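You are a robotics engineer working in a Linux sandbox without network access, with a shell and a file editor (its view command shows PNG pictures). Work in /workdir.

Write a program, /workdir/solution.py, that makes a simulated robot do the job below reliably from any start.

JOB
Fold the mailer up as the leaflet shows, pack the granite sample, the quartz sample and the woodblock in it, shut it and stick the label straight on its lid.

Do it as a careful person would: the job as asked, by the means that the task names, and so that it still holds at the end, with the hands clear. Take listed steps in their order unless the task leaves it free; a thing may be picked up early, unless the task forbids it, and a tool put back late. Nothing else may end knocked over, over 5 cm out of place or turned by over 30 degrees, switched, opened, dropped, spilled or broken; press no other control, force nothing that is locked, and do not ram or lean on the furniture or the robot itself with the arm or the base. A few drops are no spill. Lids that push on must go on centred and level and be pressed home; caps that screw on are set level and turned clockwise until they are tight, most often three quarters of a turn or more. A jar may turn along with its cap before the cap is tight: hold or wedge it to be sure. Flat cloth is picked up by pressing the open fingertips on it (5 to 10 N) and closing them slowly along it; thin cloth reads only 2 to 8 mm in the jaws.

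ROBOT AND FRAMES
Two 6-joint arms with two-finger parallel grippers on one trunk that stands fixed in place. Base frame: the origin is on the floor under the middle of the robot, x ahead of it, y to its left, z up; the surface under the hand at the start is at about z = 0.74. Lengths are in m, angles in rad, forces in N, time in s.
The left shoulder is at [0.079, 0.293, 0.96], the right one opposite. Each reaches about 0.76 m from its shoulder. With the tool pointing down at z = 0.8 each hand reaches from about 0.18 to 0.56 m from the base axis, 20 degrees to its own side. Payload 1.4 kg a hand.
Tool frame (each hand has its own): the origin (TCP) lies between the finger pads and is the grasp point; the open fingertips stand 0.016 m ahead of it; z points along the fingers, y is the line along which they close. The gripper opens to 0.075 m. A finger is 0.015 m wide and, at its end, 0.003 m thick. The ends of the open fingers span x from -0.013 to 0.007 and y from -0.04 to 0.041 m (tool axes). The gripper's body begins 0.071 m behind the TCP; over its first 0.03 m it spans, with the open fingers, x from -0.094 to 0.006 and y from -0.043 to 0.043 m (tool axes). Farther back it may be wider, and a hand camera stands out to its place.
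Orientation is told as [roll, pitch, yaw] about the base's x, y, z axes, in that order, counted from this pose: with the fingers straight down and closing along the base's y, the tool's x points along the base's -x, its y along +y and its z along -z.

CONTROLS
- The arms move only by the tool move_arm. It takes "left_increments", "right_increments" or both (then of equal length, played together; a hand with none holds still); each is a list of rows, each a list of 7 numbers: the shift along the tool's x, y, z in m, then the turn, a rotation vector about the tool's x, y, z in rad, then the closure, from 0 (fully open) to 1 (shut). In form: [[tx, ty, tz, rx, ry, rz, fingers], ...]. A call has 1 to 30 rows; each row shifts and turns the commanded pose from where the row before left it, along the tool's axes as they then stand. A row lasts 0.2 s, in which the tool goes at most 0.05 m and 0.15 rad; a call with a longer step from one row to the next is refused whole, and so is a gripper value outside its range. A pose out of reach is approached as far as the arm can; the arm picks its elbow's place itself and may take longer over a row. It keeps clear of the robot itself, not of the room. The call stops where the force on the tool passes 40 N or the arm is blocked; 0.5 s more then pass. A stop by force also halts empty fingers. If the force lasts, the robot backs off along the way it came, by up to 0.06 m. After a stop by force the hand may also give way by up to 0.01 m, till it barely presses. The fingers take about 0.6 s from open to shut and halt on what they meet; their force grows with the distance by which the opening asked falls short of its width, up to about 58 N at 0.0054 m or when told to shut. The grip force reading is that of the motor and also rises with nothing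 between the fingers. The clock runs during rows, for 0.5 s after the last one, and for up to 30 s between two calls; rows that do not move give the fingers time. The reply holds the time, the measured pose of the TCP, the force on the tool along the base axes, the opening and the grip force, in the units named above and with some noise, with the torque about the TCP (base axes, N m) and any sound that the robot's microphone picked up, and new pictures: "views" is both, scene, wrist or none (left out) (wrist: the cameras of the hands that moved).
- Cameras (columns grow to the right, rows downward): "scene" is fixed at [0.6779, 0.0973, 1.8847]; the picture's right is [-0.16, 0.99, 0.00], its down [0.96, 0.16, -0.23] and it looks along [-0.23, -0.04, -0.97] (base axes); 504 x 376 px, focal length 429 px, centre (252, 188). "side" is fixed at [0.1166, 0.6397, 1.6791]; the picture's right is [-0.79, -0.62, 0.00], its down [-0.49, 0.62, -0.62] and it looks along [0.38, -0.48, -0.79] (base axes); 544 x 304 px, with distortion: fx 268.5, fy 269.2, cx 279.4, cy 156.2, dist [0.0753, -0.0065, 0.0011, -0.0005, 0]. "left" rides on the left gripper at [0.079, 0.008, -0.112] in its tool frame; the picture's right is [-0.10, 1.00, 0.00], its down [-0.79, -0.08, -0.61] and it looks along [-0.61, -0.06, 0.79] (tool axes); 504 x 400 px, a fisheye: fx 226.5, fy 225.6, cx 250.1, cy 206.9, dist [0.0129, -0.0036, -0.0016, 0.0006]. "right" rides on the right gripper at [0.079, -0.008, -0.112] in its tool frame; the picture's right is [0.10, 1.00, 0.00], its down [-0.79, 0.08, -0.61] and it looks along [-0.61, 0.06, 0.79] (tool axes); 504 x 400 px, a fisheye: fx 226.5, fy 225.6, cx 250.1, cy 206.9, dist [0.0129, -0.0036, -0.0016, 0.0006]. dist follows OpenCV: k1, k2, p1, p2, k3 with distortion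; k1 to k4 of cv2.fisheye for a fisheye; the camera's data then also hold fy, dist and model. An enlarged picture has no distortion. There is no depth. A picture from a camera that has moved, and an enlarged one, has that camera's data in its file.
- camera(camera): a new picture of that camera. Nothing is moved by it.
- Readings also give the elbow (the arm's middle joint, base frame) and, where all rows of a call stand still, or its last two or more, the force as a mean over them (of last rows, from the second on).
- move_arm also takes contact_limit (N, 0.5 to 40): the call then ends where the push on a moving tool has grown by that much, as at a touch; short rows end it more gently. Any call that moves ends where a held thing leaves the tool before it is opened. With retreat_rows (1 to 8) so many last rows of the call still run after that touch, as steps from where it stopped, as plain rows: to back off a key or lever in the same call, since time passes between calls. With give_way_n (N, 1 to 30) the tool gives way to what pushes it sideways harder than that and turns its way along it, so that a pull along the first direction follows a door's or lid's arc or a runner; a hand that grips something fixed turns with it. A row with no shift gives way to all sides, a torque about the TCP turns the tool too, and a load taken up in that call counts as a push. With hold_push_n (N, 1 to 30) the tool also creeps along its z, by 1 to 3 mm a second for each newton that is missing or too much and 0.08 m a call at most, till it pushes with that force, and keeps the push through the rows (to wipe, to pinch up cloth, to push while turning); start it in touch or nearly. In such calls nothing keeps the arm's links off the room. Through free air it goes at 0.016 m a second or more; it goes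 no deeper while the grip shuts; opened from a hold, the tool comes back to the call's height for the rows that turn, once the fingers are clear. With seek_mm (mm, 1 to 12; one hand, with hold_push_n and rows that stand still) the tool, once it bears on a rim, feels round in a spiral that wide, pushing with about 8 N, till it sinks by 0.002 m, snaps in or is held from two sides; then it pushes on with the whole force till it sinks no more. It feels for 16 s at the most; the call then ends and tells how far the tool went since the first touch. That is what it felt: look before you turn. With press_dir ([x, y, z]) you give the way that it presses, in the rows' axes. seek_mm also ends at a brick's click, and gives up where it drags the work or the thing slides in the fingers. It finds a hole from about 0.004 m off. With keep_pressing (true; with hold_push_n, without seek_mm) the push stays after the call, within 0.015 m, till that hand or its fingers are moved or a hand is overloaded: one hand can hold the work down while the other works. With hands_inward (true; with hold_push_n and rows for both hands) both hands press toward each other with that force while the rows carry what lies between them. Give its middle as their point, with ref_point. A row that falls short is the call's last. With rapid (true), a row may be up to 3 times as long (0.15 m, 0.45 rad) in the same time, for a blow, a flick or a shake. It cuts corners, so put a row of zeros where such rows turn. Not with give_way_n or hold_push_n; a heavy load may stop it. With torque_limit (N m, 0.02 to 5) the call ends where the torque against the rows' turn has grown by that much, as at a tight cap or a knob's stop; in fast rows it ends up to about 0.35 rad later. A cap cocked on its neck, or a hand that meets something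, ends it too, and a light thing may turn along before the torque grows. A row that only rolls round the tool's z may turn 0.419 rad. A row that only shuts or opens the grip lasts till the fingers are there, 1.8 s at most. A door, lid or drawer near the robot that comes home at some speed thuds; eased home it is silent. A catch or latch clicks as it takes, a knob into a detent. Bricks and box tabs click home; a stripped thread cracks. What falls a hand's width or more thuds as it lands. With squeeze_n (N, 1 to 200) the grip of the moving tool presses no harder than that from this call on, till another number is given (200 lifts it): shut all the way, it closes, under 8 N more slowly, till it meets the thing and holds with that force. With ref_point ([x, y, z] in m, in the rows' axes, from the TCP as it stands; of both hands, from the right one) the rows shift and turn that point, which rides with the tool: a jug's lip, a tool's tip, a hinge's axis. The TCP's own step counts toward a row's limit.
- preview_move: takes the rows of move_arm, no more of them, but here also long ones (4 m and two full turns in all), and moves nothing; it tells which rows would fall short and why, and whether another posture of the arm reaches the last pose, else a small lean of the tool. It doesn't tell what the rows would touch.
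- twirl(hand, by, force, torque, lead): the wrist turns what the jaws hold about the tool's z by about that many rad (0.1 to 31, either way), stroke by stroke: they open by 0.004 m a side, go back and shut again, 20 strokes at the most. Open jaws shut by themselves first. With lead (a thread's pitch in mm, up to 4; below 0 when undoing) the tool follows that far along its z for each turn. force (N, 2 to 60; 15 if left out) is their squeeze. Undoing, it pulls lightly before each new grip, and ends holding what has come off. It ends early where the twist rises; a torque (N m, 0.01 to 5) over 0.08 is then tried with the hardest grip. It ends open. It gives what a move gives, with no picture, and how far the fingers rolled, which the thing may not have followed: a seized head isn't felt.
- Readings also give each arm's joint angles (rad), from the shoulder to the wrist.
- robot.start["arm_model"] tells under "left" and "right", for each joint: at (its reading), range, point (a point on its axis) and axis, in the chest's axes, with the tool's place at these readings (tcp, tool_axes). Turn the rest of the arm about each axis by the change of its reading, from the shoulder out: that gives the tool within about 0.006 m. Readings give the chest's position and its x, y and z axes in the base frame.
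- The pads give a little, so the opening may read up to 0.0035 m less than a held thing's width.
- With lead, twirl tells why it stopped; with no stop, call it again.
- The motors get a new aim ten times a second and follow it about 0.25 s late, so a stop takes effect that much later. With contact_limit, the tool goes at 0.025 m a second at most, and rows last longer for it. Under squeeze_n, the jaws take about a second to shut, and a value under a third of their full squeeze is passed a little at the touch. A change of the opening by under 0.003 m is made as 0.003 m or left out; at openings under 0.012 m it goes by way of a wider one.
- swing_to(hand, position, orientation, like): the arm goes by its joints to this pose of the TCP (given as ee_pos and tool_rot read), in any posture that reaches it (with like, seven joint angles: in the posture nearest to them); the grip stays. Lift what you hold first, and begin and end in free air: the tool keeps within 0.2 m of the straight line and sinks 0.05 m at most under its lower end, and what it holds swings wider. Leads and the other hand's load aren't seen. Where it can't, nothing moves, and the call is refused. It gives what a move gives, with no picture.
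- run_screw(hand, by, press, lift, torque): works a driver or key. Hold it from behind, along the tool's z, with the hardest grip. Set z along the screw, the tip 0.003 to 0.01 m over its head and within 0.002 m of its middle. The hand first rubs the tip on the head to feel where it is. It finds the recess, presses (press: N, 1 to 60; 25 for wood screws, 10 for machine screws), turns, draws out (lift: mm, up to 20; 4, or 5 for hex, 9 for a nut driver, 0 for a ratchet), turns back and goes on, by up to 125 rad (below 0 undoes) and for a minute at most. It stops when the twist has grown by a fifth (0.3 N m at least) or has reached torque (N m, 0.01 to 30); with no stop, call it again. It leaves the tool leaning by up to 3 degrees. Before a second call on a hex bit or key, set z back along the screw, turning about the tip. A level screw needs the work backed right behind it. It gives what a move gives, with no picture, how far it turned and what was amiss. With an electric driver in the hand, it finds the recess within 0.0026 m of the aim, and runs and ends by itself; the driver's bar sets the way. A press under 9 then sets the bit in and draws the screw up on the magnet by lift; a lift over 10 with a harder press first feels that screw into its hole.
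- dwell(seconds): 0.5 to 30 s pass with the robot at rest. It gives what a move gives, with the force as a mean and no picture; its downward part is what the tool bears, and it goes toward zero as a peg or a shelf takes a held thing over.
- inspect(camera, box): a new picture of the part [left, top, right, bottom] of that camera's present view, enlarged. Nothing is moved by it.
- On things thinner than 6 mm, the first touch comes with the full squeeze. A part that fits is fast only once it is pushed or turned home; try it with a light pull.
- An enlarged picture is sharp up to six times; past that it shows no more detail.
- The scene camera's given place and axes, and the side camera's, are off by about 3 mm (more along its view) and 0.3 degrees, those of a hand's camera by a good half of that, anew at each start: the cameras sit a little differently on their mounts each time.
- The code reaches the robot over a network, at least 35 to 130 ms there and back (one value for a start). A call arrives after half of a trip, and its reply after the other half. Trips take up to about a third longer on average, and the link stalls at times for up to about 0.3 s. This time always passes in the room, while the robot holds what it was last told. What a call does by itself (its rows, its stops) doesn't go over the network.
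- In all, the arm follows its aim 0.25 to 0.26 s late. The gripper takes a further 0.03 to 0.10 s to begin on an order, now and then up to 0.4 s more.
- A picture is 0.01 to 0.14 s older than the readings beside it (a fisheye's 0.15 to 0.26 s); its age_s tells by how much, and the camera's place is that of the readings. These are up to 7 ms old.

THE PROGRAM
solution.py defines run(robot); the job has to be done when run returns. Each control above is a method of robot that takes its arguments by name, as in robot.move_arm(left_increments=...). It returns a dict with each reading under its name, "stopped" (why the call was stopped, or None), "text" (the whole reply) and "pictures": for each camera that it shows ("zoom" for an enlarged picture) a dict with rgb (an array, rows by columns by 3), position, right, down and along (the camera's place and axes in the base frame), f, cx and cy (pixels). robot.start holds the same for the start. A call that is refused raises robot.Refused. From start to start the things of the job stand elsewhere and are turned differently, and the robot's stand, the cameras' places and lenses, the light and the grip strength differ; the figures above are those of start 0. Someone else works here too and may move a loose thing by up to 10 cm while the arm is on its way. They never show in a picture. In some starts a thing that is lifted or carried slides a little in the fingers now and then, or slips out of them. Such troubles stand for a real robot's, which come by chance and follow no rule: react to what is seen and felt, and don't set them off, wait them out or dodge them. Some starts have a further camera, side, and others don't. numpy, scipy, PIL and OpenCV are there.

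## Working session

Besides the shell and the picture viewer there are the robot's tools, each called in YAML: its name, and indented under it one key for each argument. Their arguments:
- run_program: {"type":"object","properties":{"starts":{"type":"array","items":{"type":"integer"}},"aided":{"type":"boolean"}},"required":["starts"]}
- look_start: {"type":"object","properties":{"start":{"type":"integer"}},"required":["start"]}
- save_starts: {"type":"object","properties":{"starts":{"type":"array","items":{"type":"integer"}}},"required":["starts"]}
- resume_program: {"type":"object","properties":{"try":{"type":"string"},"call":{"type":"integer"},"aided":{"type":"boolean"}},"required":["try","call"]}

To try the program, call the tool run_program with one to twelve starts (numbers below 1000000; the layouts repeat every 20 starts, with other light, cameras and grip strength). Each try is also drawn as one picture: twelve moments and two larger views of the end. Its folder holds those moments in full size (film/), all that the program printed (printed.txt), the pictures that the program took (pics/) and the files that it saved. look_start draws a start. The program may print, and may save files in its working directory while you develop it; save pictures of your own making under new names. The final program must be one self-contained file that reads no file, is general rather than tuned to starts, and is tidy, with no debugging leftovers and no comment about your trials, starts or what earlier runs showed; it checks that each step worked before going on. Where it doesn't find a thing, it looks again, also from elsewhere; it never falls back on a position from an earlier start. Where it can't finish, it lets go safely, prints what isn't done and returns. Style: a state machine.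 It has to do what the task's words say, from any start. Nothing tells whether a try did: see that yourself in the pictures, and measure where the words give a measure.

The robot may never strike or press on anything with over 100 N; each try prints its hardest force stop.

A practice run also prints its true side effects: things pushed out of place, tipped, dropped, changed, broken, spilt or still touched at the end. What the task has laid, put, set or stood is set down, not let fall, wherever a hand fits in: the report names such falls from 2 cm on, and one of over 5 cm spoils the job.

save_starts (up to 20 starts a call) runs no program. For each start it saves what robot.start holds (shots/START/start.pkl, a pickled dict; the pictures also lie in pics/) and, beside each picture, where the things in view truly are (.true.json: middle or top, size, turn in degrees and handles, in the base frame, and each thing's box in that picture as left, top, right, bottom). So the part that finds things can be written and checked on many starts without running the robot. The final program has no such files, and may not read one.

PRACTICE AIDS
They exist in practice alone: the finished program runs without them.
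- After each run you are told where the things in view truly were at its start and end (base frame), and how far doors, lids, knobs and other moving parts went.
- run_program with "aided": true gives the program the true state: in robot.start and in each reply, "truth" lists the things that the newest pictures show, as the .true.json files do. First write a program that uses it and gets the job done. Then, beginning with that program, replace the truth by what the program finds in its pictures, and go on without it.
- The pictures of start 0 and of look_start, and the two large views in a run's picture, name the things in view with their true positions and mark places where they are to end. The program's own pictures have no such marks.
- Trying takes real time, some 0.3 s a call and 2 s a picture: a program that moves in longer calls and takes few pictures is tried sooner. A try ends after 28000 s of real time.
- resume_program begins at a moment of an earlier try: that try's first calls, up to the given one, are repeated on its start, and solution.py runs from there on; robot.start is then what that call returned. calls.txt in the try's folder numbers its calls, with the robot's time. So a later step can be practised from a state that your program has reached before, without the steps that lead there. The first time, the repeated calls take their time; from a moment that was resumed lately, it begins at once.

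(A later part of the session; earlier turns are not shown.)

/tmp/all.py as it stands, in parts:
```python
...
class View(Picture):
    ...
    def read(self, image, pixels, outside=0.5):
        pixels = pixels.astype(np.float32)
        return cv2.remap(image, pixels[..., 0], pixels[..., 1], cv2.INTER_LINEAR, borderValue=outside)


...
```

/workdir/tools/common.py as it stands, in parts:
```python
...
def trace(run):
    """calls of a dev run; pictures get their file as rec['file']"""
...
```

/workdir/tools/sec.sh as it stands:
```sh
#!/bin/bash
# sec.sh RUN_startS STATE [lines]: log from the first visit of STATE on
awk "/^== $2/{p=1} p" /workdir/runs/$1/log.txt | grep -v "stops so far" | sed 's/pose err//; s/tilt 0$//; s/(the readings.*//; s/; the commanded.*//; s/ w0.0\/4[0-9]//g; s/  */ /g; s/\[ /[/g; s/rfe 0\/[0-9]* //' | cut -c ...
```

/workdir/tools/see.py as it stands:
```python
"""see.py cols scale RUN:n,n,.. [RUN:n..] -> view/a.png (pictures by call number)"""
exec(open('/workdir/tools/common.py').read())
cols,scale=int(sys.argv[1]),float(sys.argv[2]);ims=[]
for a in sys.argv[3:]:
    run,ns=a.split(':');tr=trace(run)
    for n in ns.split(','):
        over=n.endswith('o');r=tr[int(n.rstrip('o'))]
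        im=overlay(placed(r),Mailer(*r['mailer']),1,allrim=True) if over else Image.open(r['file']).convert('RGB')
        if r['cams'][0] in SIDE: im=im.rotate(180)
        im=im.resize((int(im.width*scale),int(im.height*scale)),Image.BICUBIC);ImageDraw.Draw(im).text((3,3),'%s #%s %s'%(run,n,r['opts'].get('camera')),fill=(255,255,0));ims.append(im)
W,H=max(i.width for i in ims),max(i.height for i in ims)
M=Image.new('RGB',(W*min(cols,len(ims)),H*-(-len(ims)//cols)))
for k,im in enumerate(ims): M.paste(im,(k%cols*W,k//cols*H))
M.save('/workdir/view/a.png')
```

```bash
cd /workdir && for s in 25 27; do echo "--- $s"; tools/sec.sh 056_start$s back_wall 22; done
```

```text
--- 25
== back_wall #252 t485
 look #254 right n=268 rbe 84/87 [0.1 3.1 -1.1] 0.2 
hold l [45 -15 4] d[0 -4 4] F[1 1 -23] w0.0/39
gripped #258 t496 r [104 105 41] d[2 2 -1] F[0 0 0] w2.9/6 l [45 -15 4] d[0 -4 4] F[1 1 -23] w0.0/39 | fron=84 lfe=83 rfe=86 rbe=83 ro=43 rt=22 ri=1 | [-0.9 2.1 -1.1] 0.2 
cranked #260 t499 r [108 78 58] d[1 -4 1] F[0 -6 0] w2.9/4 l [45 -15 4] d[1 -2 5] F[2 5 -24] w0.0/39 | fron=84 back=30 lfe=83 rfe=86 rbe=78 ro=43 rt=22 ri=1 | [-0.9 2.1 -1.1] 0.2 
cranked #262 t501 r [108 51 60] d[1 -2 0] F[0 -4 -2] w2.9/4 l [45 -15 4] d[2 -2 6] F[2 5 -25] w0.0/39 | fron=84 back=51 lfe=83 rfe=86 rbe=78 ro=43 rt=22 ri=1 | [-0.9 2.1 -1.1] 0.2 
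cranked #264 t503 r [105 31 53] d[2 -7 -3] F[0 -3 -1] w2.9/4 l [45 -15 4] d[1 -2 5] F[2 4 -24] w0.0/39 | fron=84 back=72 lfe=83 rfe=86 rbe=82 ro=43 rt=22 ri=1 | [-0.9 2.1 -1.1] 0.2 
cranked #266 t505 r [101 17 41] d[1 -1 1] F[-1 0 -4] w2.9/4 l [45 -15 4] d[0 -4 4] F[3 2 -25] w0.0/39 | fron=84 back=80 lfe=83 rfe=86 rbe=88 ro=43 rt=22 ri=1 | [-0.9 2.1 -1.1] 0.2 
pressed #268 t507 r [101 17 41] d[2 -7 -11] F[1 -3 -4] w2.9/4 l [45 -15 4] d[1 -6 4] F[2 1 -25] w0.0/39 | fron=86 back=32 lfe=83 lo=43 rfe=85 rbe=87 ro=43 rt=22 ri=1 | [-0.9 2.1 -1.1] 0.2 
held #270 t510 r [101 17 41] d[11 -18 -20] F[0 -1 -3] w2.5/2 | fron=90 back=31 lfe=86 lt=10 li=1 rfe=85 rbe=87 ro=37 rt=22 ri=1 | [-8.8 15.1 -1.1] -0.8 
== first_side #273 t512
 look #275 left n=106 fron 85/90 back 90/31 lo 45/42 ro 43/37 [-10.7 4.1 -1.1] -0.8 
stood #277 t518 l [98 -12 116] d[-3 1 1] F[-1 1 0] w69.8/0 r [-103 29 41] d[-15 -25 -25] F[-1 -1 -4] w2.7/3 | fron=92 lfe=89 lo=79 lt=14 li=4 rfe=89 rbe=87 ro=37 rt=22 ri=1 | [-19.7 7.2 -1.1] 1.2 
rolled #280 t526 l [98 -12 22] d[-11 2 2] F[2 -1 1] w21.8/1 r [-103 29 41] d[-12 -27 -27] F[-1 0 -3] w2.5/2 | lfe=90 lbe=89 lo=89 lt=74 li=96 rfe=87 rbe=87 ro=36 rt=22 ri=1 | [-13.7 9.2 -3.1] 1.2 tilt 1
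pinched #282 t529 l [99 -12 11] d[-12 0 1] F[3 0 -12] w9.5/10 r [-103 29 41] d[-12 -28 -28] F[-1 0 -3] w2.5/2 | lfe=90 lbe=90 lo=90 lt=72 li=108 rfe=87 rbe=87 ro=36 rt=22 ri=1 | [-13.7 11.2 -1.1] 1.2 
seated #286 t535 l [84 -14 69] d[-5 1 3] F[0 1 -18] r [-103 29 41] d[-13 -29 -29] F[0 -1 -3] w2.5/2 | lfe=88 lbe=87 lo=52 lt=43 li=77 rfe=87 rbe=87 ro=34 rt=22 ri=1 | [-14.7 12.2 -1.1] 1.2 
TROUBLE the left side's tabs do not click home
failed #287 t535 l [84 -14 69] d[-5 1 3] F[0 1 -18] r [-103 29 41] d[-13 -29 -29] F[0 -1 -3] w2.5/2 | lfe=88 lbe=87 lo=52 lt=43 li=77 rfe=87 rbe=87 ro=34 rt=22 ri=1 | [-14.7 12.2 -1.1] 1.2 
 look #293 None n=85 lo 45/51 lt 11/40 li 0/61 ro 43/33 [-12.4 12.7 -30.3] 0.7 tilt 29
== back_wall #293 t543
TROUBLE the mailer is not to be made out
failed #296 t548 r [104 85 111] d[1 0 1] F[-1 2 1] w34.7/0 | fron=86 back=29 lfe=84 li=61 rfe=86 rbe=87 ro=33 rt=21 ri=1 | [-12.4 12.7 -30.3] 0.7 tilt 29
--- 27
== back_wall #278 t525
 look #280 right n=219 rbe 84/85 ro 43/32 [1.6 2.1 -0.6] 0.2 
hold l [45 -15 4] d[5 -4 -1] F[4 1 -26]
gripped #284 t536 r [104 105 41] d[3 -3 -6] F[0 0 0] w2.8/6 l [45 -15 4] d[5 -4 -1] F[3 1 -26] | fron=81 lfe=82 rfe=73 rbe=84 ro=32 rt=15 | [-0.5 0.1 0.4] 0.2 
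cranked #286 t539 r [108 78 58] d[2 -9 -7] F[0 -7 3] w2.8/5 l [45 -15 4] d[6 0 2] F[2 5 -24] | fron=81 back=30 lfe=82 rfe=73 rbe=79 ro=32 rt=15 | [-0.5 0.1 0.4] 0.2 
cranked #288 t541 r [108 51 60] d[2 -11 -9] F[2 -7 1] w3.2/5 l [45 -15 4] d[6 -1 1] F[2 4 -23] | fron=81 back=56 lfe=82 rfe=73 rbe=77 ro=32 rt=15 | [-0.5 0.1 0.4] 0.2 
cranked #290 t542 r [105 31 53] d[3 0 -6] F[2 -5 3] w3.2/6 l [45 -15 4] d[6 -2 1] F[2 3 -23] | fron=81 back=64 lfe=82 rfe=73 rbe=81 ro=32 rt=15 | [-0.5 0.1 0.4] 0.2 
cranked #292 t544 r [101 17 41] d[3 7 2] F[0 -4 -1] w3.2/5 l [45 -15 4] d[6 -3 0] F[0 1 -23] | fron=81 back=71 lfe=82 rfe=73 rbe=87 ro=32 rt=15 | [-0.4 1.1 0.4] 0.2 
cranked #294 t546 r [101 17 41] d[5 -1 -3] F[0 -4 -1] w3.2/5 l [45 -15 4] d[6 -2 1] F[2 2 -24] | fron=81 back=78 lfe=82 rfe=73 rbe=85 ro=32 rt=15 | [-0.4 1.1 0.4] 0.2 
pressed #296 t548 r [101 17 41] d[7 -3 -6] F[1 -2 -9] w3.5/6 l [45 -15 4] d[6 -4 0] F[2 0 -23] | fron=81 back=81 lfe=82 rfe=72 rbe=81 ro=32 rt=15 | [-0.4 1.1 0.4] 0.2 
held #298 t551 r [101 17 41] d[7 -3 -6] F[1 -1 -9] w3.8/6 | fron=81 back=81 lfe=82 rfe=71 rbe=81 ro=32 rt=15 | [-0.4 1.1 -0.6] 0.2 
== first_side #301 t552
 look #303 left n=196 back 90/81 lo 39/? rbe 84/81 ro 43/32 [-2.5 3.8 -0.5] 0.2 
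stood #305 t558 l [96 -12 116] d[-5 -1 -3] F[-1 0 1] w69.6/0 r [-103 16 41] d[-10 -4 -6] F[1 -1 -11] w3.8/6 | lfe=89 lo=87 lt=16 li=4 rfe=71 rbe=80 ro=30 rt=15 | [-3.5 2.8 -1.5] 0.2 tilt 1
rolled #308 t566 l [98 -12 22] d[-6 -1 -4] F[-1 -1 1] w20.6/2 r [-103 16 41] d[-11 -4 -7] F[-1 -1 -9] w4.2/6 | lfe=89 lbe=89 lo=89 lt=72 li=97 rfe=69 rbe=79 ro=27 rt=15 | [-3.5 1.8 -2.5] 1.2 tilt 2
 TEXT #309 stopped in row 11 (left hand): the held thing left the tool
pinched #311 t570 l [99 -12 11] d[-4 1 2] F[1 -1 -18] w8.4/48 r [-103 16 41] d[-12 -4 -8] F[2 -2 -8] w4.2/5 | lfe=90 lbe=90 lo=90 lt=70 li=111 rfe=67 rbe=78 ro=23 rt=15 | [-3.5 2.8 0.5] 1.2 
seated #315 t577 l [91 -7 69] d[-13 -3 -2] F[1 1 -16] r [-103 16 41] d[-11 -11 -13] F[1 -2 -6] w4.2/2 | lfe=87 lbe=111 lo=69 lt=41 li=74 rfe=61 rbe=76 ro=13 rt=15 | [-1.4 -3.2 0.5] 7.2 
TROUBLE the left side's tabs do not click home
failed #316 t577 l [91 -7 69] d[-13 -3 -2] F[1 1 -16] r [-103 16 41] d[-11 -11 -13] F[1 -2 -6] w4.2/2 | lfe=87 lbe=111 lo=69 lt=41 li=74 rfe=61 rbe=76 ro=13 rt=15 | [-1.4 -3.2 0.5] 7.2 
 look #322 None n=120 lo 39/51 lt 13/38 li 0/64 [-0.3 4.4 0.5] 0.8 
== back_wall #322 t585
```

```bash
cd /workdir && grep -H -A5 "^gripped.*10[0-9] *10[0-9]" runs/0[2-4]*/log.txt | grep -v "TEXT\|^--" | sed 's/runs\///; s/\/log.txt//; s/pose err.*//; s/ l \[[^|]*|/|/; s/  */ /g; s/lfe=[0-9]* //; s/rfe=[0-9]* //; s/ ro=.*//' | cut -c1-130 | tail -48; grep -l squeeze_n runs/0[2-3]*/solution.py 2>/dev/null | head -3; ls runs/039_start2 | head -20
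```

```text
023_start2:gripped #200 t338 r [100 105 31] d[ 0 2 -2] F[0 1 0] w2.7| fron=81 lbe=85 lo=0 lt=16 rbe=90 rt=19 | 
023_start2-cranked #202 t343 r [100 30 41] d[19 22 12] F[-2 -7 -2] w3.2| fron=81 back=31 lbe=85 lo=0 lt=16 rbe=89 rt=19 | 
023_start2-held #207 t347 r [100 30 41] d[ 1 10 12] F[-1 -1 -5] w2.1 | fron=81 back=30 lbe=85 rbe=89 rt=19 | 
023_start2-== first_side #210 t349
023_start2-stood #213 t353| back=30 lbe=85 lo=-0 rbe=89 rt=19 | 
023_start2-half #215 t357| fron=80 back=30 lbe=85 lo=-0 lt=16 rbe=89 rt=19 | 
025_start2:gripped #204 t348 r [103 104 33] d[ 1 1 -1] F[0 0 0] w2.7| fron=75 rbe=84
025_start2-cranked #206 t352 r [101 29 42] d[ 6 20 14] F[-1 -6 -3] w2.5| fron=75 back=53 rbe=83
025_start2-held #211 t356 r [101 29 42] d[ 1 15 15] F[-2 -4 -6] w2.5 | fron=75 back=52 rbe=82
025_start2-== first_side #214 t358
025_start2-stood #217 t363| lbe=85 lt=13 li=1 rbe=82
025_start2-half #219 t367| lbe=85 lo=38 lt=13 rbe=82
026_start2:gripped #204 t347 r [103 104 33] d[1 0 1] F[-1 0 -1] w2.1/58| fron=75 rbe=83
026_start2-midway #206 t350 r [102 66 53] d[10 13 -5] F[-1 -9 5] w2.1/57| fron=75 back=18 rbe=83
026_start2-cranked #208 t353 r [101 26 40] d[14 30 17] F[-2 -9 -3] w2.1/57| fron=75 back=37 rbe=83
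026_start2-pressed #210 t355 r [101 26 40] d[13 29 18] F[-1 -7 -7] w2.1/57| fron=75 back=37 rbe=82
026_start2-held #212 t358 r [101 26 40] d[10 25 18] F[ -2 -4 -11] w2.1/57 | fron=75 back=37 rbe=83
026_start2-== first_side #215 t359
029_start2:gripped #204 t348 r [104 105 41] d[1 1 0] F[0 0 0] w2.9/7| fron=75 rbe=83
029_start2-cranked #206 t351 r [108 78 58] d[ 1 -4 0] F[ 0 -5 0] w2.9/5| fron=75 back=31 rbe=79
029_start2-cranked #208 t353 r [108 51 60] d[ 1 -6 -1] F[ 0 -5 -1] w2.9/5| fron=75 back=55 rbe=78
029_start2-cranked #210 t355 r [105 31 53] d[ 0 -2 1] F[ 1 -4 -2] w2.9/5| fron=75 back=70 rbe=83
029_start2-cranked #212 t357 r [101 17 41] d[ 1 -4 -1] F[ 0 -2 -4] w2.9/5| fron=75 back=86 rbe=87
029_start2-pressed #214 t359 r [101 17 41] d[ 1 -4 -2] F[ -1 0 -11] w2.9/5| fron=76 back=88 rbe=87
032_start2:gripped #205 t355 r [104 105 41] d[-1 1 -1] F[-1 1 0] w2.9/6| fron=83 rbe=83
032_start2-cranked #207 t358 r [108 78 58] d[ 0 -4 0] F[ 0 -6 1] w2.9/4| fron=83 back=32 rbe=79
032_start2-cranked #209 t360 r [108 51 60] d[-1 -6 -1] F[ 1 -5 -1] w2.9/5| fron=83 back=55 rbe=78
032_start2-cranked #211 t362 r [105 31 53] d[-1 -3 0] F[ 0 -3 -1] w2.9/5| fron=83 back=71 rbe=83
032_start2-cranked #213 t364 r [101 17 41] d[ 0 -3 0] F[-1 -2 -3] w2.9/4| fron=83 back=86 rbe=88
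032_start2-pressed #215 t366 r [101 17 41] d[ 0 -3 -2] F[-1 0 -9] w2.9/5| fron=84 back=88 rbe=87
runs/020_start2/solution.py
runs/021_start2/solution.py
runs/022_start2/solution.py
calls.txt
film
film.png
log.txt
pics
printed.txt
solution.py
state_289_pack.pkl
state_303_pack.pkl
state_309_pack.pkl
state_315_pack.pkl
state_329_wings.pkl
state_361_tuck.pkl
state_375_shut.pkl
state_398_None.pkl
trace.pkl
```

```bash
cd /workdir && grep -H -A6 "^gripped.*10[0-9] *10[0-9]" runs/0[2-4]*/log.txt | grep -v "TEXT\|^--" | grep "gripped\|pressed\|held" | sed 's/runs\///; s/\/log.txt//; s/pose err.*//; s/ l \[[^|]*|/|/; s/  */ /g; s/lfe=[0-9]* //; s/rfe=[0-9]* //; s/ ro=.*//' | cut -c1-110 | tail -22; for r in runs/02[3-9]_start2 runs/03[0-3]_start2; do echo $r $(grep -o "squeeze_n=[0-9.]*" $r/solution.py | tr '\n' ' '); done; ls runs | tr '\n' ' ' | cut -c1-100
```

```text
023_start2:gripped #200 t338 r [100 105 31] d[ 0 2 -2] F[0 1 0] w2.7| fron=81 lbe=85 lo=0 lt=16 rbe=90 rt=19 |
023_start2-held #207 t347 r [100 30 41] d[ 1 10 12] F[-1 -1 -5] w2.1 | fron=81 back=30 lbe=85 rbe=89 rt=19 | 
025_start2:gripped #204 t348 r [103 104 33] d[ 1 1 -1] F[0 0 0] w2.7| fron=75 rbe=84
025_start2-held #211 t356 r [101 29 42] d[ 1 15 15] F[-2 -4 -6] w2.5 | fron=75 back=52 rbe=82
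026_start2:gripped #204 t347 r [103 104 33] d[1 0 1] F[-1 0 -1] w2.1/58| fron=75 rbe=83
026_start2-pressed #210 t355 r [101 26 40] d[13 29 18] F[-1 -7 -7] w2.1/57| fron=75 back=37 rbe=82
026_start2-held #212 t358 r [101 26 40] d[10 25 18] F[ -2 -4 -11] w2.1/57 | fron=75 back=37 rbe=83
029_start2:gripped #204 t348 r [104 105 41] d[1 1 0] F[0 0 0] w2.9/7| fron=75 rbe=83
029_start2-pressed #214 t359 r [101 17 41] d[ 1 -4 -2] F[ -1 0 -11] w2.9/5| fron=76 back=88 rbe=87
029_start2-held #216 t362 r [101 17 41] d[ 1 -4 -2] F[ 0 -1 -10] w2.9/5 | fron=76 back=88 rbe=87
032_start2:gripped #205 t355 r [104 105 41] d[-1 1 -1] F[-1 1 0] w2.9/6| fron=83 rbe=83
032_start2-pressed #215 t366 r [101 17 41] d[ 0 -3 -2] F[-1 0 -9] w2.9/5| fron=84 back=88 rbe=87
032_start2-held #217 t369 r [101 17 41] d[ 0 -3 -2] F[ 0 -1 -9] w2.9/5 | fron=84 back=88 rbe=87
runs/023_start2 squeeze_n=12 squeeze_n=200
runs/024_start2 squeeze_n=6 squeeze_n=200
runs/025_start2 squeeze_n=6 squeeze_n=200
runs/026_start2
runs/027_start2 squeeze_n=2
runs/028_start2 squeeze_n=2
runs/029_start2 squeeze_n=2
runs/030_start2 squeeze_n=2
runs/031_start2 squeeze_n=2 squeeze_n=200
runs/032_start2 squeeze_n=2 squeeze_n=200
runs/033_start2 squeeze_n=2 squeeze_n=200
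002_start4 003_start2 004_start2 005_start2 006_start12 006_start17 006_start2 007_start12 007_start
```

```bash
cd /workdir && for r in 024 027 028 030 031 033 034 035 036 037 038; do f=runs/${r}_start2/log.txt; [ -f $f ] && grep -A7 -m1 "^gripped" $f | grep "gripped\|cranked\|pressed\|midway" | sed "s/^/$r /; s/pose err.*//; s/ l \[[^|]*|/|/; s/  */ /g; s/lfe=[0-9]* //; s/rfe=[0-9]* //; s/ ro=.*//; s/fron=[0-9]* //" | cut -c1-100; done | head -50
```

```text
027 gripped #204 t348 r [103 98 45] d[1 0 1] F[-1 1 0] w2.5/19| rbe=85
027 cranked #206 t351 r [102 54 58] d[ 3 10 3] F[ 0 -7 0] w2.5/18| back=33 rbe=85
027 cranked #208 t354 r [101 15 36] d[ 2 21 21] F[-2 -5 -8] w2.7/20| back=61 rbe=86
027 pressed #210 t356 r [101 15 36] d[ 2 20 21] F[ -2 0 -13] w2.7/20| back=61 rbe=86
```

```bash
cd /workdir && python3 tools/see.py 3 1.0 056_start25:258,264,266,268,272 056_start27:300
```

```text
(no output)
```

View /workdir/view/a.png

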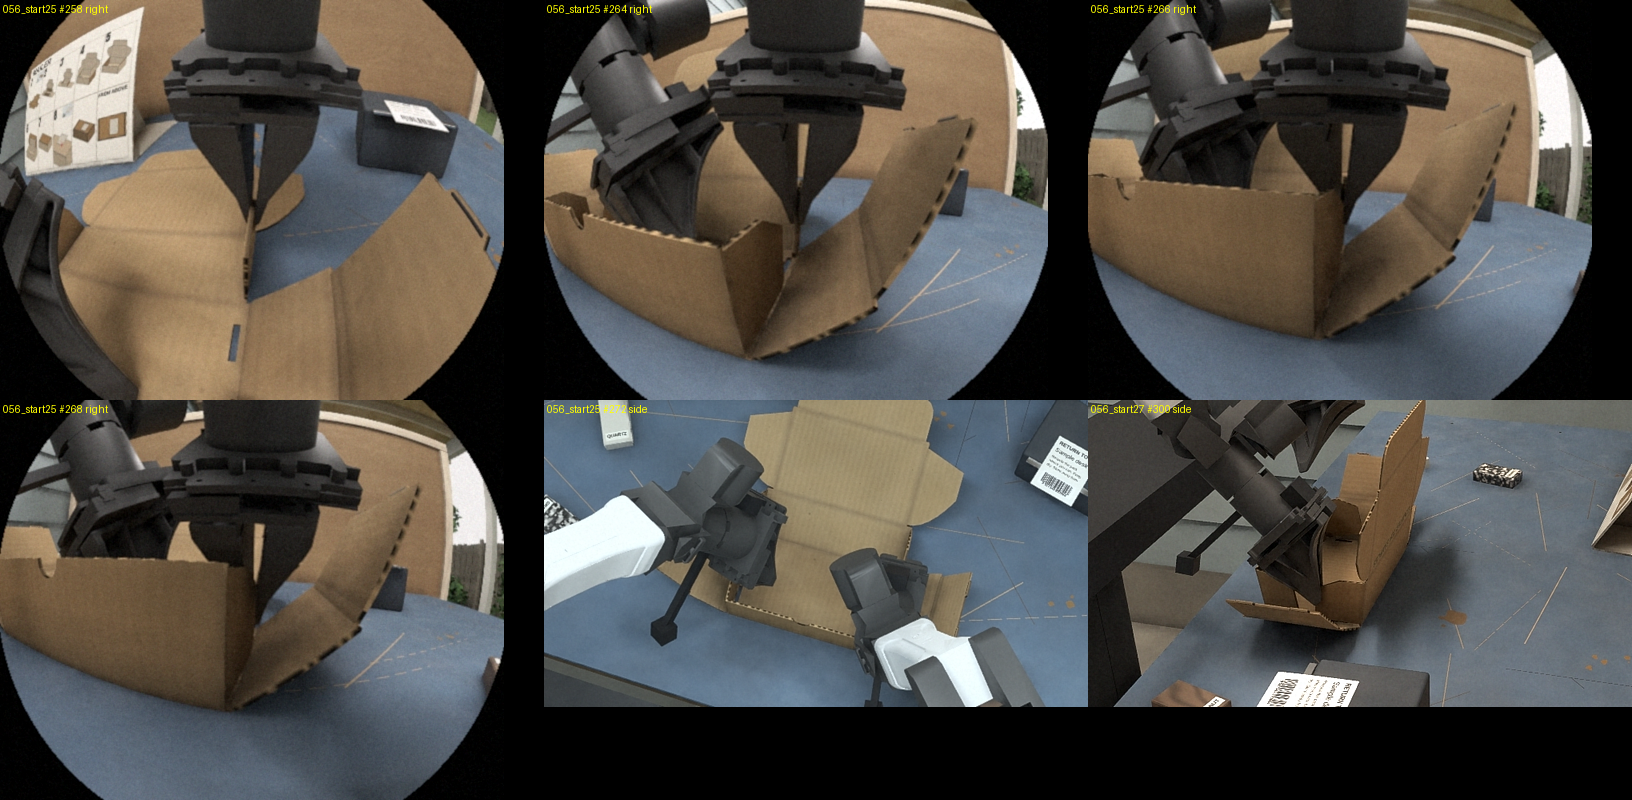

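```bash
cd /workdir && for s in 21 32 36; do echo "--- $s"; tools/sec.sh 056_start$s raise_front 24 190 | sed 1,4d; done
```

```text
--- 21
 look #78 right n=296 rfe 12/12 [-1.2 -0.2 0.5] 0.3 
 look #80 right n=337 rfe 11/12 [-2. -1.7 2.1] 0.6 
zipped #83 t139 r [100 -118 4] d[12 -1 1] F[-6 6 0] w70.5/3 l [11 -4 3] d[0 -2 3] F[0 0 -23] | fron=1 rfe=22 | [-2. -1.7 2.1] 0.6 
lifted #85 t142 r [112 -103 38] d[-5 -7 -3] F[-1 6 1] w70.6/3 l [11 -4 3] d[0 -2 3] F[0 0 -22] | fron=21 rfe=52 | [-2. -1.7 2.1] 0.6 
 look #87 right n=340 fron 8/7 rfe 22/24 [-0.5 -0.8 2.5] -0.1 
== front_wall #88 t146
hold l [37 30 5] d[1 -1 1] F[2 1 -22]
 TEXT #90 stopped in row 15 (left hand): the force on the tool passed its limit at 40 N 
TROUBLE a move was stopped on its way
failed #91 t152 r [79 -106 21] d[-1 0 0] F[-1 0 -1] w60.7/0 | fron=6 rfe=24 | [-2.1 -4. 1.5] -1.1 
 look #97 None n=571 [-0.4 -1.8 1.5] 0.0 
== raise_front #97 t162
 look #100 right n=328 [-0.6 -0.1 0.4] 0.0 
== front_wall #102 t170
 look #105 right n=306 [0.1 0.5 1.5] 0.2 
hold l [37 30 5] d[-3 2 3] F[0 0 -25]
 TEXT #107 stopped in row 14 (left hand): the force on the tool passed its limit at 40 N 
TROUBLE a move was stopped on its way
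failed #108 t182 r [83 -106 24] d[0 0 0] F[0 0 0] w62.4/0 | fron=8 rfe=24 | [-1.5 -3.7 0.5] -0.8 
 look #114 None n=576 [-0.7 -1.5 0.7] 0.4 
--- 32
 look #72 right n=301 rfe 10/11 [0.4 1.8 1.4] -0.4 
 look #74 right n=339 rfe 9/11 [-0.1 1.8 1.3] -0.3 
zipped #77 t130 r [100 -118 5] d[13 2 0] F[-6 5 0] w70.4/2 l [11 -5 4] d[0 1 -1] F[0 -1 -20] w0.0/39 | fron=3 rfe=19 | [-0.1 1.8 1.3] -0.3 
lifted #79 t132 r [113 -103 38] d[-1 -3 -4] F[-1 5 2] w70.4/3 l [11 -5 4] d[0 1 -1] F[1 -1 -19] w0.0/39 | fron=33 rfe=17 | [-0.1 1.8 1.3] -0.3 
 look #81 right n=342 fron 13/14 rfe 13/13 [-0.5 1. 1.1] 0.3 
== front_wall #82 t136
hold l [37 30 5] d[1 1 -1] F[0 0 -21] w0.0/38
caught #85 t143 r [79 -95 38] d[-3 5 -2] F[2 3 2] w38.9/2 l [37 30 5] d[2 3 -1] F[-1 -2 -20] w0.0/39 | fron=50 rfe=13 | [-0.6 -1. 1.1] -0.7 
forced #88 t148 r [80 -41 50] d[-3 -7 1] F[-1 8 -4] w26.6/3 l [37 30 5] d[1 0 -3] F[0 -4 -20] w0.0/39 | fron=101 rfe=12 | [-0.6 -1. 0.1] -0.7 
 TEXT #89 stopped in row 5 (left hand): the force on the tool passed its limit at 40 N 
TROUBLE a move was stopped on its way
failed #90 t150 r [75 -41 48] d[1 4 1] F[0 8 -3] w26.1/1 | fron=87 rfe=9 | [1.8 -17.1 1.1] -3.7 
 look #96 None n=563 [-0.4 1.2 0.1] 0.3 
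 look #98 right n=463 rfe 13/9 [-0.2 3.7 -0.7] 0.3 
slid r [132 -81 4] d[-1 14 4] F[-1 -4 -12] w0.0/39 l [-117 51 4] d[-34 -72 -2] F[1 3 -11] w0.0/38
 look #104 right n=427 rfe 13/9 [-0.4 2.3 0.3] 0.5 
 stroke (0.425 0.071 -80) -> (0.382 0.070 -90) miss [-3.7 0.6] 4.5
 look #106 right n=413 rfe 13/9 [0.9 2.8 -0.3] 0.3 
slid r [145 -6 4] d[-6 17 3] F[2 -4 -9] w0.0/39 l [-130 58 4] d[-11 -21 -3] F[0 3 -10] w0.0/39
 look #111 right n=424 rfe 13/9 [-1.5 2.1 -0.1] 0.2 
--- 36
 look #103 right n=298 rfe 12/12 [-1.9 0.5 2.4] 0.0 
 look #105 right n=356 rfe 10/12 [-2.2 -0.8 3.2] 0.1 
zipped #108 t186 r [100 -118 2] d[9 1 0] F[-5 5 1] w70.6/2 l [9 -5 4] d[-2 -2 -1] F[0 0 -20] | fron=4 rfe=20 | [-2.2 -0.8 3.2] 0.1 
lifted #110 t189 r [109 -103 38] d[0 -2 -5] F[-3 4 3] w70.6/3 l [9 -5 4] d[-1 -2 -1] F[0 0 -20] | fron=35 rfe=18 | [-2.2 -0.8 3.2] 0.1 
 look #112 right n=328 fron 14/14 rfe 14/14 [-1.2 0. 2.5] 0.3 
== front_wall #113 t193
hold l [37 30 5] d[0 -2 -2] F[-1 0 -20]
caught #116 t201 r [79 -95 36] d[-5 4 -4] F[3 3 2] w38.8/2 l [37 30 5] d[-1 1 -3] F[0 -1 -19] | fron=49 rfe=14 | [-1.2 -2. 3.5] -0.7 
forced #119 t206 r [80 -41 50] d[-2 -6 1] F[0 7 -3] w26.2/3 l [37 30 5] d[-1 -1 -3] F[0 -3 -19] | fron=100 rfe=13 | [-1.2 -2. 3.5] -0.7 
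forced #121 t208 r [80 -34 47] d[-3 -2 3] F[0 8 -4] w26.2/4 l [37 30 5] d[-1 -3 -2] F[-1 -3 -19] | fron=113 rfe=11 ro=-3 rt=3 | [-1.2 -2. 1.5] -0.7 tilt 1
 TEXT #122 stopped in row 3 (left hand): the force on the tool passed its limit at 40 N 
TROUBLE a move was stopped on its way
failed #123 t209 r [78 -30 48] d[0 0 0] F[1 -1 1] w25.7/0 | fron=72 rfe=9 | [6. -35.1 3.5] -7.7 
 look #129 None n=539 fron 60/63 [-0.1 -0.5 1.5] -0.4 
 look #131 right n=428 rfe 14/9 [0.2 1.7 1. ] -0.5 
 TEXT #133 stopped in row 13 (right hand): the arm was blocked (hand on something outside)
slid
 look #135 right n=401 rfe 14/9 [-1.9 0.6 0.9] 0.3 
 stroke (0.419 0.168 -80) -> (0.382 0.160 -90) miss [7.5 0.9] 3.3
 look #137 right n=410 fron 59/62 rfe 14/9 [-0.6 1.1 0.8] 0.3 
```

```bash
cd /workdir && cat > /tmp/st.py <<'EOF'
exec(open('/workdir/tools/common.py').read())
for run,ns in (("056_start21",(89,90,106,107)),("056_start32",(87,89)),("056_start36",(118,120,122))):
    tr=trace(run)
    for n in ns:
        r=tr[n]
        print(run,n,r['call'],np.round(r['left_ee_pos'],3).tolist(),r['left_wrist_force'],r['left_ft_torque'],np.round(r['left_joint angles'],2).tolist(),r['right_wrist_force'],[l[:260] for l in r['text'].split('\n') if 'stopped' in l][:1])
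EOF
python3 /tmp/st.py; tail -5 runs/056_start21/printed.txt; grep -c . runs/056_start21/calls.txt; sed -n 89,91p runs/056_start21/calls.txt | cut -c1-300
```

```text
056_start21 89 move_arm [0.426, 0.068, 0.756] [-0.6, 1.6, 21.6] [-0.16, 0.0, -0.03] [0.39, 0.98, 0.0, 1.36, 0.78, 0.92, -0.73] [0.3, -0.3, 0.0] []
056_start21 90 move_arm [0.425, 0.064, 0.764] [-0.8, -0.1, 1.0] [0.0, 0.04, 0.02] [0.38, 0.97, 0.0, 1.36, 0.8, 0.88, -0.72] [0.0, -1.5, 0.6] ['stopped in row 15 (left hand): the force on the tool passed its limit at 40 N (the readings are from after the stop); the commanded pose is now the measured one']
056_start21 106 move_arm [0.433, 0.069, 0.756] [-0.2, 0.5, 24.9] [-0.1, 0.01, -0.03] [0.39, 0.99, 0.0, 1.34, 0.8, 0.96, -0.71] [-0.5, 1.0, -0.1] []
056_start21 107 move_arm [0.432, 0.065, 0.763] [0.3, 0.3, 0.0] [0.02, 0.0, 0.02] [0.38, 0.98, 0.0, 1.33, 0.81, 0.92, -0.7] [-0.3, 0.3, -0.3] ['stopped in row 14 (left hand): the force on the tool passed its limit at 40 N (the readings are from after the stop); the commanded pose is now the measured one']
056_start32 87 move_arm [0.41, 0.033, 0.759] [3.2, -0.9, 19.4] [-0.05, 0.1, 0.01] [0.47, 0.78, 0.0, 1.75, 0.27, 0.95, -0.46] [-8.3, -1.0, 3.3] []
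056_start32 89 move_arm [0.419, 0.027, 0.768] [1.0, -0.6, 1.9] [-0.06, 0.01, -0.04] [0.46, 0.78, 0.0, 1.74, 0.23, 0.92, -0.46] [-1.0, 1.6, 0.2] ['stopped in row 5 (left hand): the force on the tool passed its limit at 40 N (the readings are from after the stop); the commanded pose is now the measured one']
056_start36 118 move_arm [0.406, 0.135, 0.757] [3.3, -0.1, 19.5] [-0.08, 0.0, 0.01] [0.24, 0.75, 0.0, 1.79, 0.5, 0.92, -0.7] [-7.3, -0.7, 2.5] []
056_start36 120 move_arm [0.404, 0.136, 0.757] [3.8, -0.5, 18.5] [-0.05, -0.03, 0.01] [0.24, 0.75, 0.0, 1.8, 0.5, 0.92, -0.7] [-7.0, 1.4, 3.5] []
056_start36 122 move_arm [0.411, 0.134, 0.762] [-0.3, -1.2, -0.1] [-0.01, -0.04, 0.07] [0.23, 0.74, 0.0, 1.79, 0.49, 0.91, -0.7] [0.9, 0.8, -0.8] ['stopped in row 3 (left hand): the force on the tool passed its limit at 40 N (the readings are from after the stop); the commanded pose is now the measured one']
front_wall: a move was stopped on its way
front_wall: a move was stopped on its way
front_wall: a move was stopped on its way
Not done: the job stops at the step front_wall.
131
89 149.0 s move_arm
90 152.5 s move_arm
91 152.6 s camera
```

```bash
cd /workdir && for s in 32 36; do echo "--- $s"; tools/sec.sh 056_start$s front_wall 60 170 | awk '/== front_wall/{n++} n==2' | head -11; done; for s in 22 23 25 26 27 30; do echo "--- $s"; tools/sec.sh 056_start$s front_wall 14 170 | sed '/== ears/,$d' | grep -v "^hold\|=="; done
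```

```text
--- 32
== front_wall #112 t187
 look #115 right n=264 fron 55/59 rfe 13/9 [-1. 3. -0.6] -0.0 
hold l [37 30 5] d[-5 -9 -2] F[-1 -2 -22] w0.0/39
caught #118 t198 r [79 -90 39] d[2 10 -4] F[-1 1 0] w74.9/0 l [37 30 5] d[-5 -10 -2] F[-1 -1 -22] w0.0/39 | fron=62 rfe=9 | [-1. 3. 0.4] -0.0 
 TEXT #120 stopped in row 2 (left hand): the force on the tool passed its limit at 40 N 
TROUBLE a move was stopped on its way
failed #121 t202 r [81 -39 52] d[-1 0 0] F[-1 0 1] w26.3/0 | fron=69 rfe=9 | [4.1 -32. -0.6] -7.0 
 look #127 None n=564 [-0.3 1.1 -0.2] -0.4 
 look #129 right n=481 rfe 13/9 [-0.5 4. -0.7] -0.3 
slid r [141 -64 4] d[-3 6 3] F[2 -2 -12] w0.0/39 l [-133 -4 4] d[-6 -2 -3] F[1 -3 -10] w0.0/39
 look #135 right n=415 rfe 13/9 [-1. 2. -0.] -0.1 
--- 36
== front_wall #144 t247
 look #147 right n=248 fron 59/62 rfe 14/9 [-2.6 1.4 2.4] 0.4 
hold l [37 30 5] d[2 -4 -1] F[0 -1 -21]
caught #150 t258 r [79 -87 41] d[7 -4 -4] F[-2 1 0] w75.0/0 l [37 30 5] d[2 -4 -1] F[0 -1 -20] | fron=62 rfe=9 | [-2.6 1.4 2.4] 0.4 
forced #153 t264 r [80 -41 50] d[0 0 4] F[1 4 -2] w26.5/2 l [37 30 5] d[3 -7 -1] F[0 -3 -19] | fron=110 rfe=7 rt=1 | [-2.6 1.4 1.4] 0.4 
folded #156 t281 r [80 -16 30] d[3 0 6] F[-1 4 -8] w26.2/0 l [37 30 5] d[2 -4 -1] F[0 -1 -20] | fron=143 lfe=-18 rfe=-18 rt=1 | [-2.7 0.4 2.4] -0.6 
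 look #158 right n=321 fron 86/85 rfe 8/-1 [-0.9 0.6 3.2] -0.5 
== ears #160 t288
 look #162 right n=415 fron 86/85 lfe 0/-6 rfe 8/-1 [-1.5 2. 2.3] -0.6 
hold l [-60 25 6] d[-1 -5 -2] F[1 -1 -20]
 TEXT #164 right hand out of reach, approached as far as the arm can: row 6 (row 6: the arm would meet the robot's body; short by 0.005 m and 0.0 rad)
--- 22
caught #74 t128 r [79 -95 36] d[-4 8 -1] F[2 3 3] w38.4/2 l [37 30 5] d[1 -1 1] F[0 0 -22] | fron=56 rfe=14 | [-1.5 -2.1 1.2] 0.1 
forced #77 t133 r [80 -41 50] d[-4 -9 0] F[0 8 -5] w26.9/3 l [37 30 5] d[-1 -3 0] F[0 -3 -21] | fron=100 rfe=13 | [-1.5 -2.1 1.2] 0.1 
forced #79 t136 r [80 -34 47] d[-4 -4 2] F[0 9 -5] w26.9/3 l [37 30 5] d[-1 -3 2] F[1 -3 -22] | fron=115 lo=1 rfe=11 ro=-3 rt=3 | [-1.5 -2.1 -0.8] 0.1 tilt 1
folded #82 t153 r [80 -16 30] d[-1 -1 4] F[-1 5 -8] w26.6/2 l [37 30 5] d[0 0 1] F[1 0 -21] | fron=143 rfe=-18 | [-0.5 -3.2 1.2] -0.9 
 look #84 right n=333 fron 88/85 rfe 10/-1 [-0.5 -1.8 1. ] 0.0 
--- 23
 look #58 right n=281 [-0.5 1.4 0.2] 0.0 
caught #61 t97 r [79 -95 36] d[-1 5 -2] F[3 1 3] w38.3/2 l [37 30 5] d[-1 2 -3] F[0 0 -20] | fron=49 | [-1.6 -1.6 1.2] -1.0 
folded #65 t117 r [80 -16 30] d[-4 3 6] F[0 4 -8] w26.5/1 l [37 30 5] d[-1 3 -3] F[-1 -1 -19] | fron=142 rfe=-16 | [-0.6 -1.6 1.2] -2.0 
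 look #67 right n=327 fron 88/85 rfe -8/-4 [-0.8 1.2 2.5] -0.5 
--- 25
caught #103 t182 r [79 -95 37] d[-4 7 -1] F[3 3 1] w38.7/1 l [37 30 5] d[2 1 4] F[2 -1 -22] w0.0/37 | fron=55 rfe=12 | [-1.6 1. 0.2] -0.8 
forced #106 t187 r [80 -41 50] d[-2 -10 0] F[0 8 -3] w26.3/3 l [37 30 5] d[1 -2 3] F[0 -3 -22] w0.0/37 | fron=101 rfe=11 | [-1.6 1. 0.2] -0.8 
forced #108 t190 r [80 -34 47] d[-3 -4 1] F[1 8 -4] w26.3/3 l [37 30 5] d[1 -2 4] F[0 -4 -21] w0.0/37 | fron=117 rfe=9 ro=-3 rt=3 | [-1.6 1. -1.8] -0.8 tilt 1
folded #111 t207 r [80 -16 30] d[-2 -2 4] F[-1 5 -9] w25.9/1 l [37 30 5] d[1 1 4] F[0 0 -21] w0.0/38 | fron=144 rfe=-22 rt=1 | [-1.6 0. 0.2] -0.8 
 look #113 right n=333 fron 88/86 rfe -8/-5 [-3.2 1.1 0.7] 0.1 
--- 26
caught #153 t272 r [79 -95 37] d[-6 5 -3] F[4 3 1] w38.2/2 l [37 30 5] d[-2 2 -3] F[0 -1 -19] | fron=50 rfe=14 | [-1.2 -0.8 3.3] -1.3 
forced #156 t277 r [80 -41 50] d[-4 -7 1] F[-1 8 -4] w26.5/3 l [37 30 5] d[-3 0 -4] F[0 -3 -19] | fron=100 rfe=13 | [-1.2 -0.8 3.3] -1.3 
forced #158 t279 r [80 -34 47] d[-4 -2 3] F[0 9 -5] w26.5/3 l [37 30 5] d[-3 -1 -3] F[0 -4 -20] | fron=114 rfe=11 ro=-3 rt=3 | [-1.2 -0.8 1.3] -1.3 tilt 1
folded #161 t297 r [80 -16 30] d[-2 2 5] F[-1 4 -8] w26.1/1 l [37 30 5] d[-3 3 -3] F[0 -1 -19] | fron=142 rfe=-16 | [-1. -1.7 3.3] -2.3 
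 look #163 right n=342 fron 88/85 rfe 10/-1 [-2.2 0.9 3.5] -0.5 
--- 27
caught #132 t222 r [79 -95 38] d[-5 5 -4] F[3 2 4] w38.5/2 l [37 30 5] d[-1 1 -2] F[1 0 -19] | fron=50 rfe=14 | [-0.6 -0.7 2.4] -1.0 
forced #135 t227 r [80 -41 50] d[-5 -6 1] F[-1 8 -5] w26.9/3 l [37 30 5] d[-2 -1 -3] F[0 -3 -19] | fron=100 rfe=13 | [-0.6 -0.7 2.4] -1.0 
forced #137 t229 r [80 -34 47] d[-6 0 3] F[0 8 -4] w26.9/3 l [37 30 5] d[-2 -1 -1] F[1 -3 -19] | fron=115 lo=1 rfe=11 ro=-4 rt=3 | [-0.6 -0.7 0.4] -1.0 tilt 1
folded #140 t246 r [80 -16 30] d[-4 4 4] F[-1 4 -8] w26.6/1 l [37 30 5] d[-3 2 -2] F[0 0 -20] | fron=142 rfe=-17 | [-0.6 -1.7 2.4] -2.0 
 look #142 right n=319 fron 88/85 rfe 10/-1 [-0.7 0.4 2.4] -0.6 
--- 30
 look #124 right n=242 [-2.5 1.2 0. ] -0.5 
caught #127 t219 r [79 -95 36] d[4 1 -5] F[2 3 2] w38.7/1 l [37 30 5] d[3 3 4] F[-1 -1 -21] | fron=44 | [-3. -1.9 1. ] -1.5 
folded #131 t239 r [80 -16 30] d[0 -4 4] F[-1 5 -8] w25.9/1 l [37 30 5] d[2 4 4] F[0 -1 -21] | fron=142 rfe=-14 | [-3. -1.9 1. ] -1.5 
 look #133 right n=350 fron 87/84 rfe 9/-0 [-3.2 1.3 2.9] -0.2 
```

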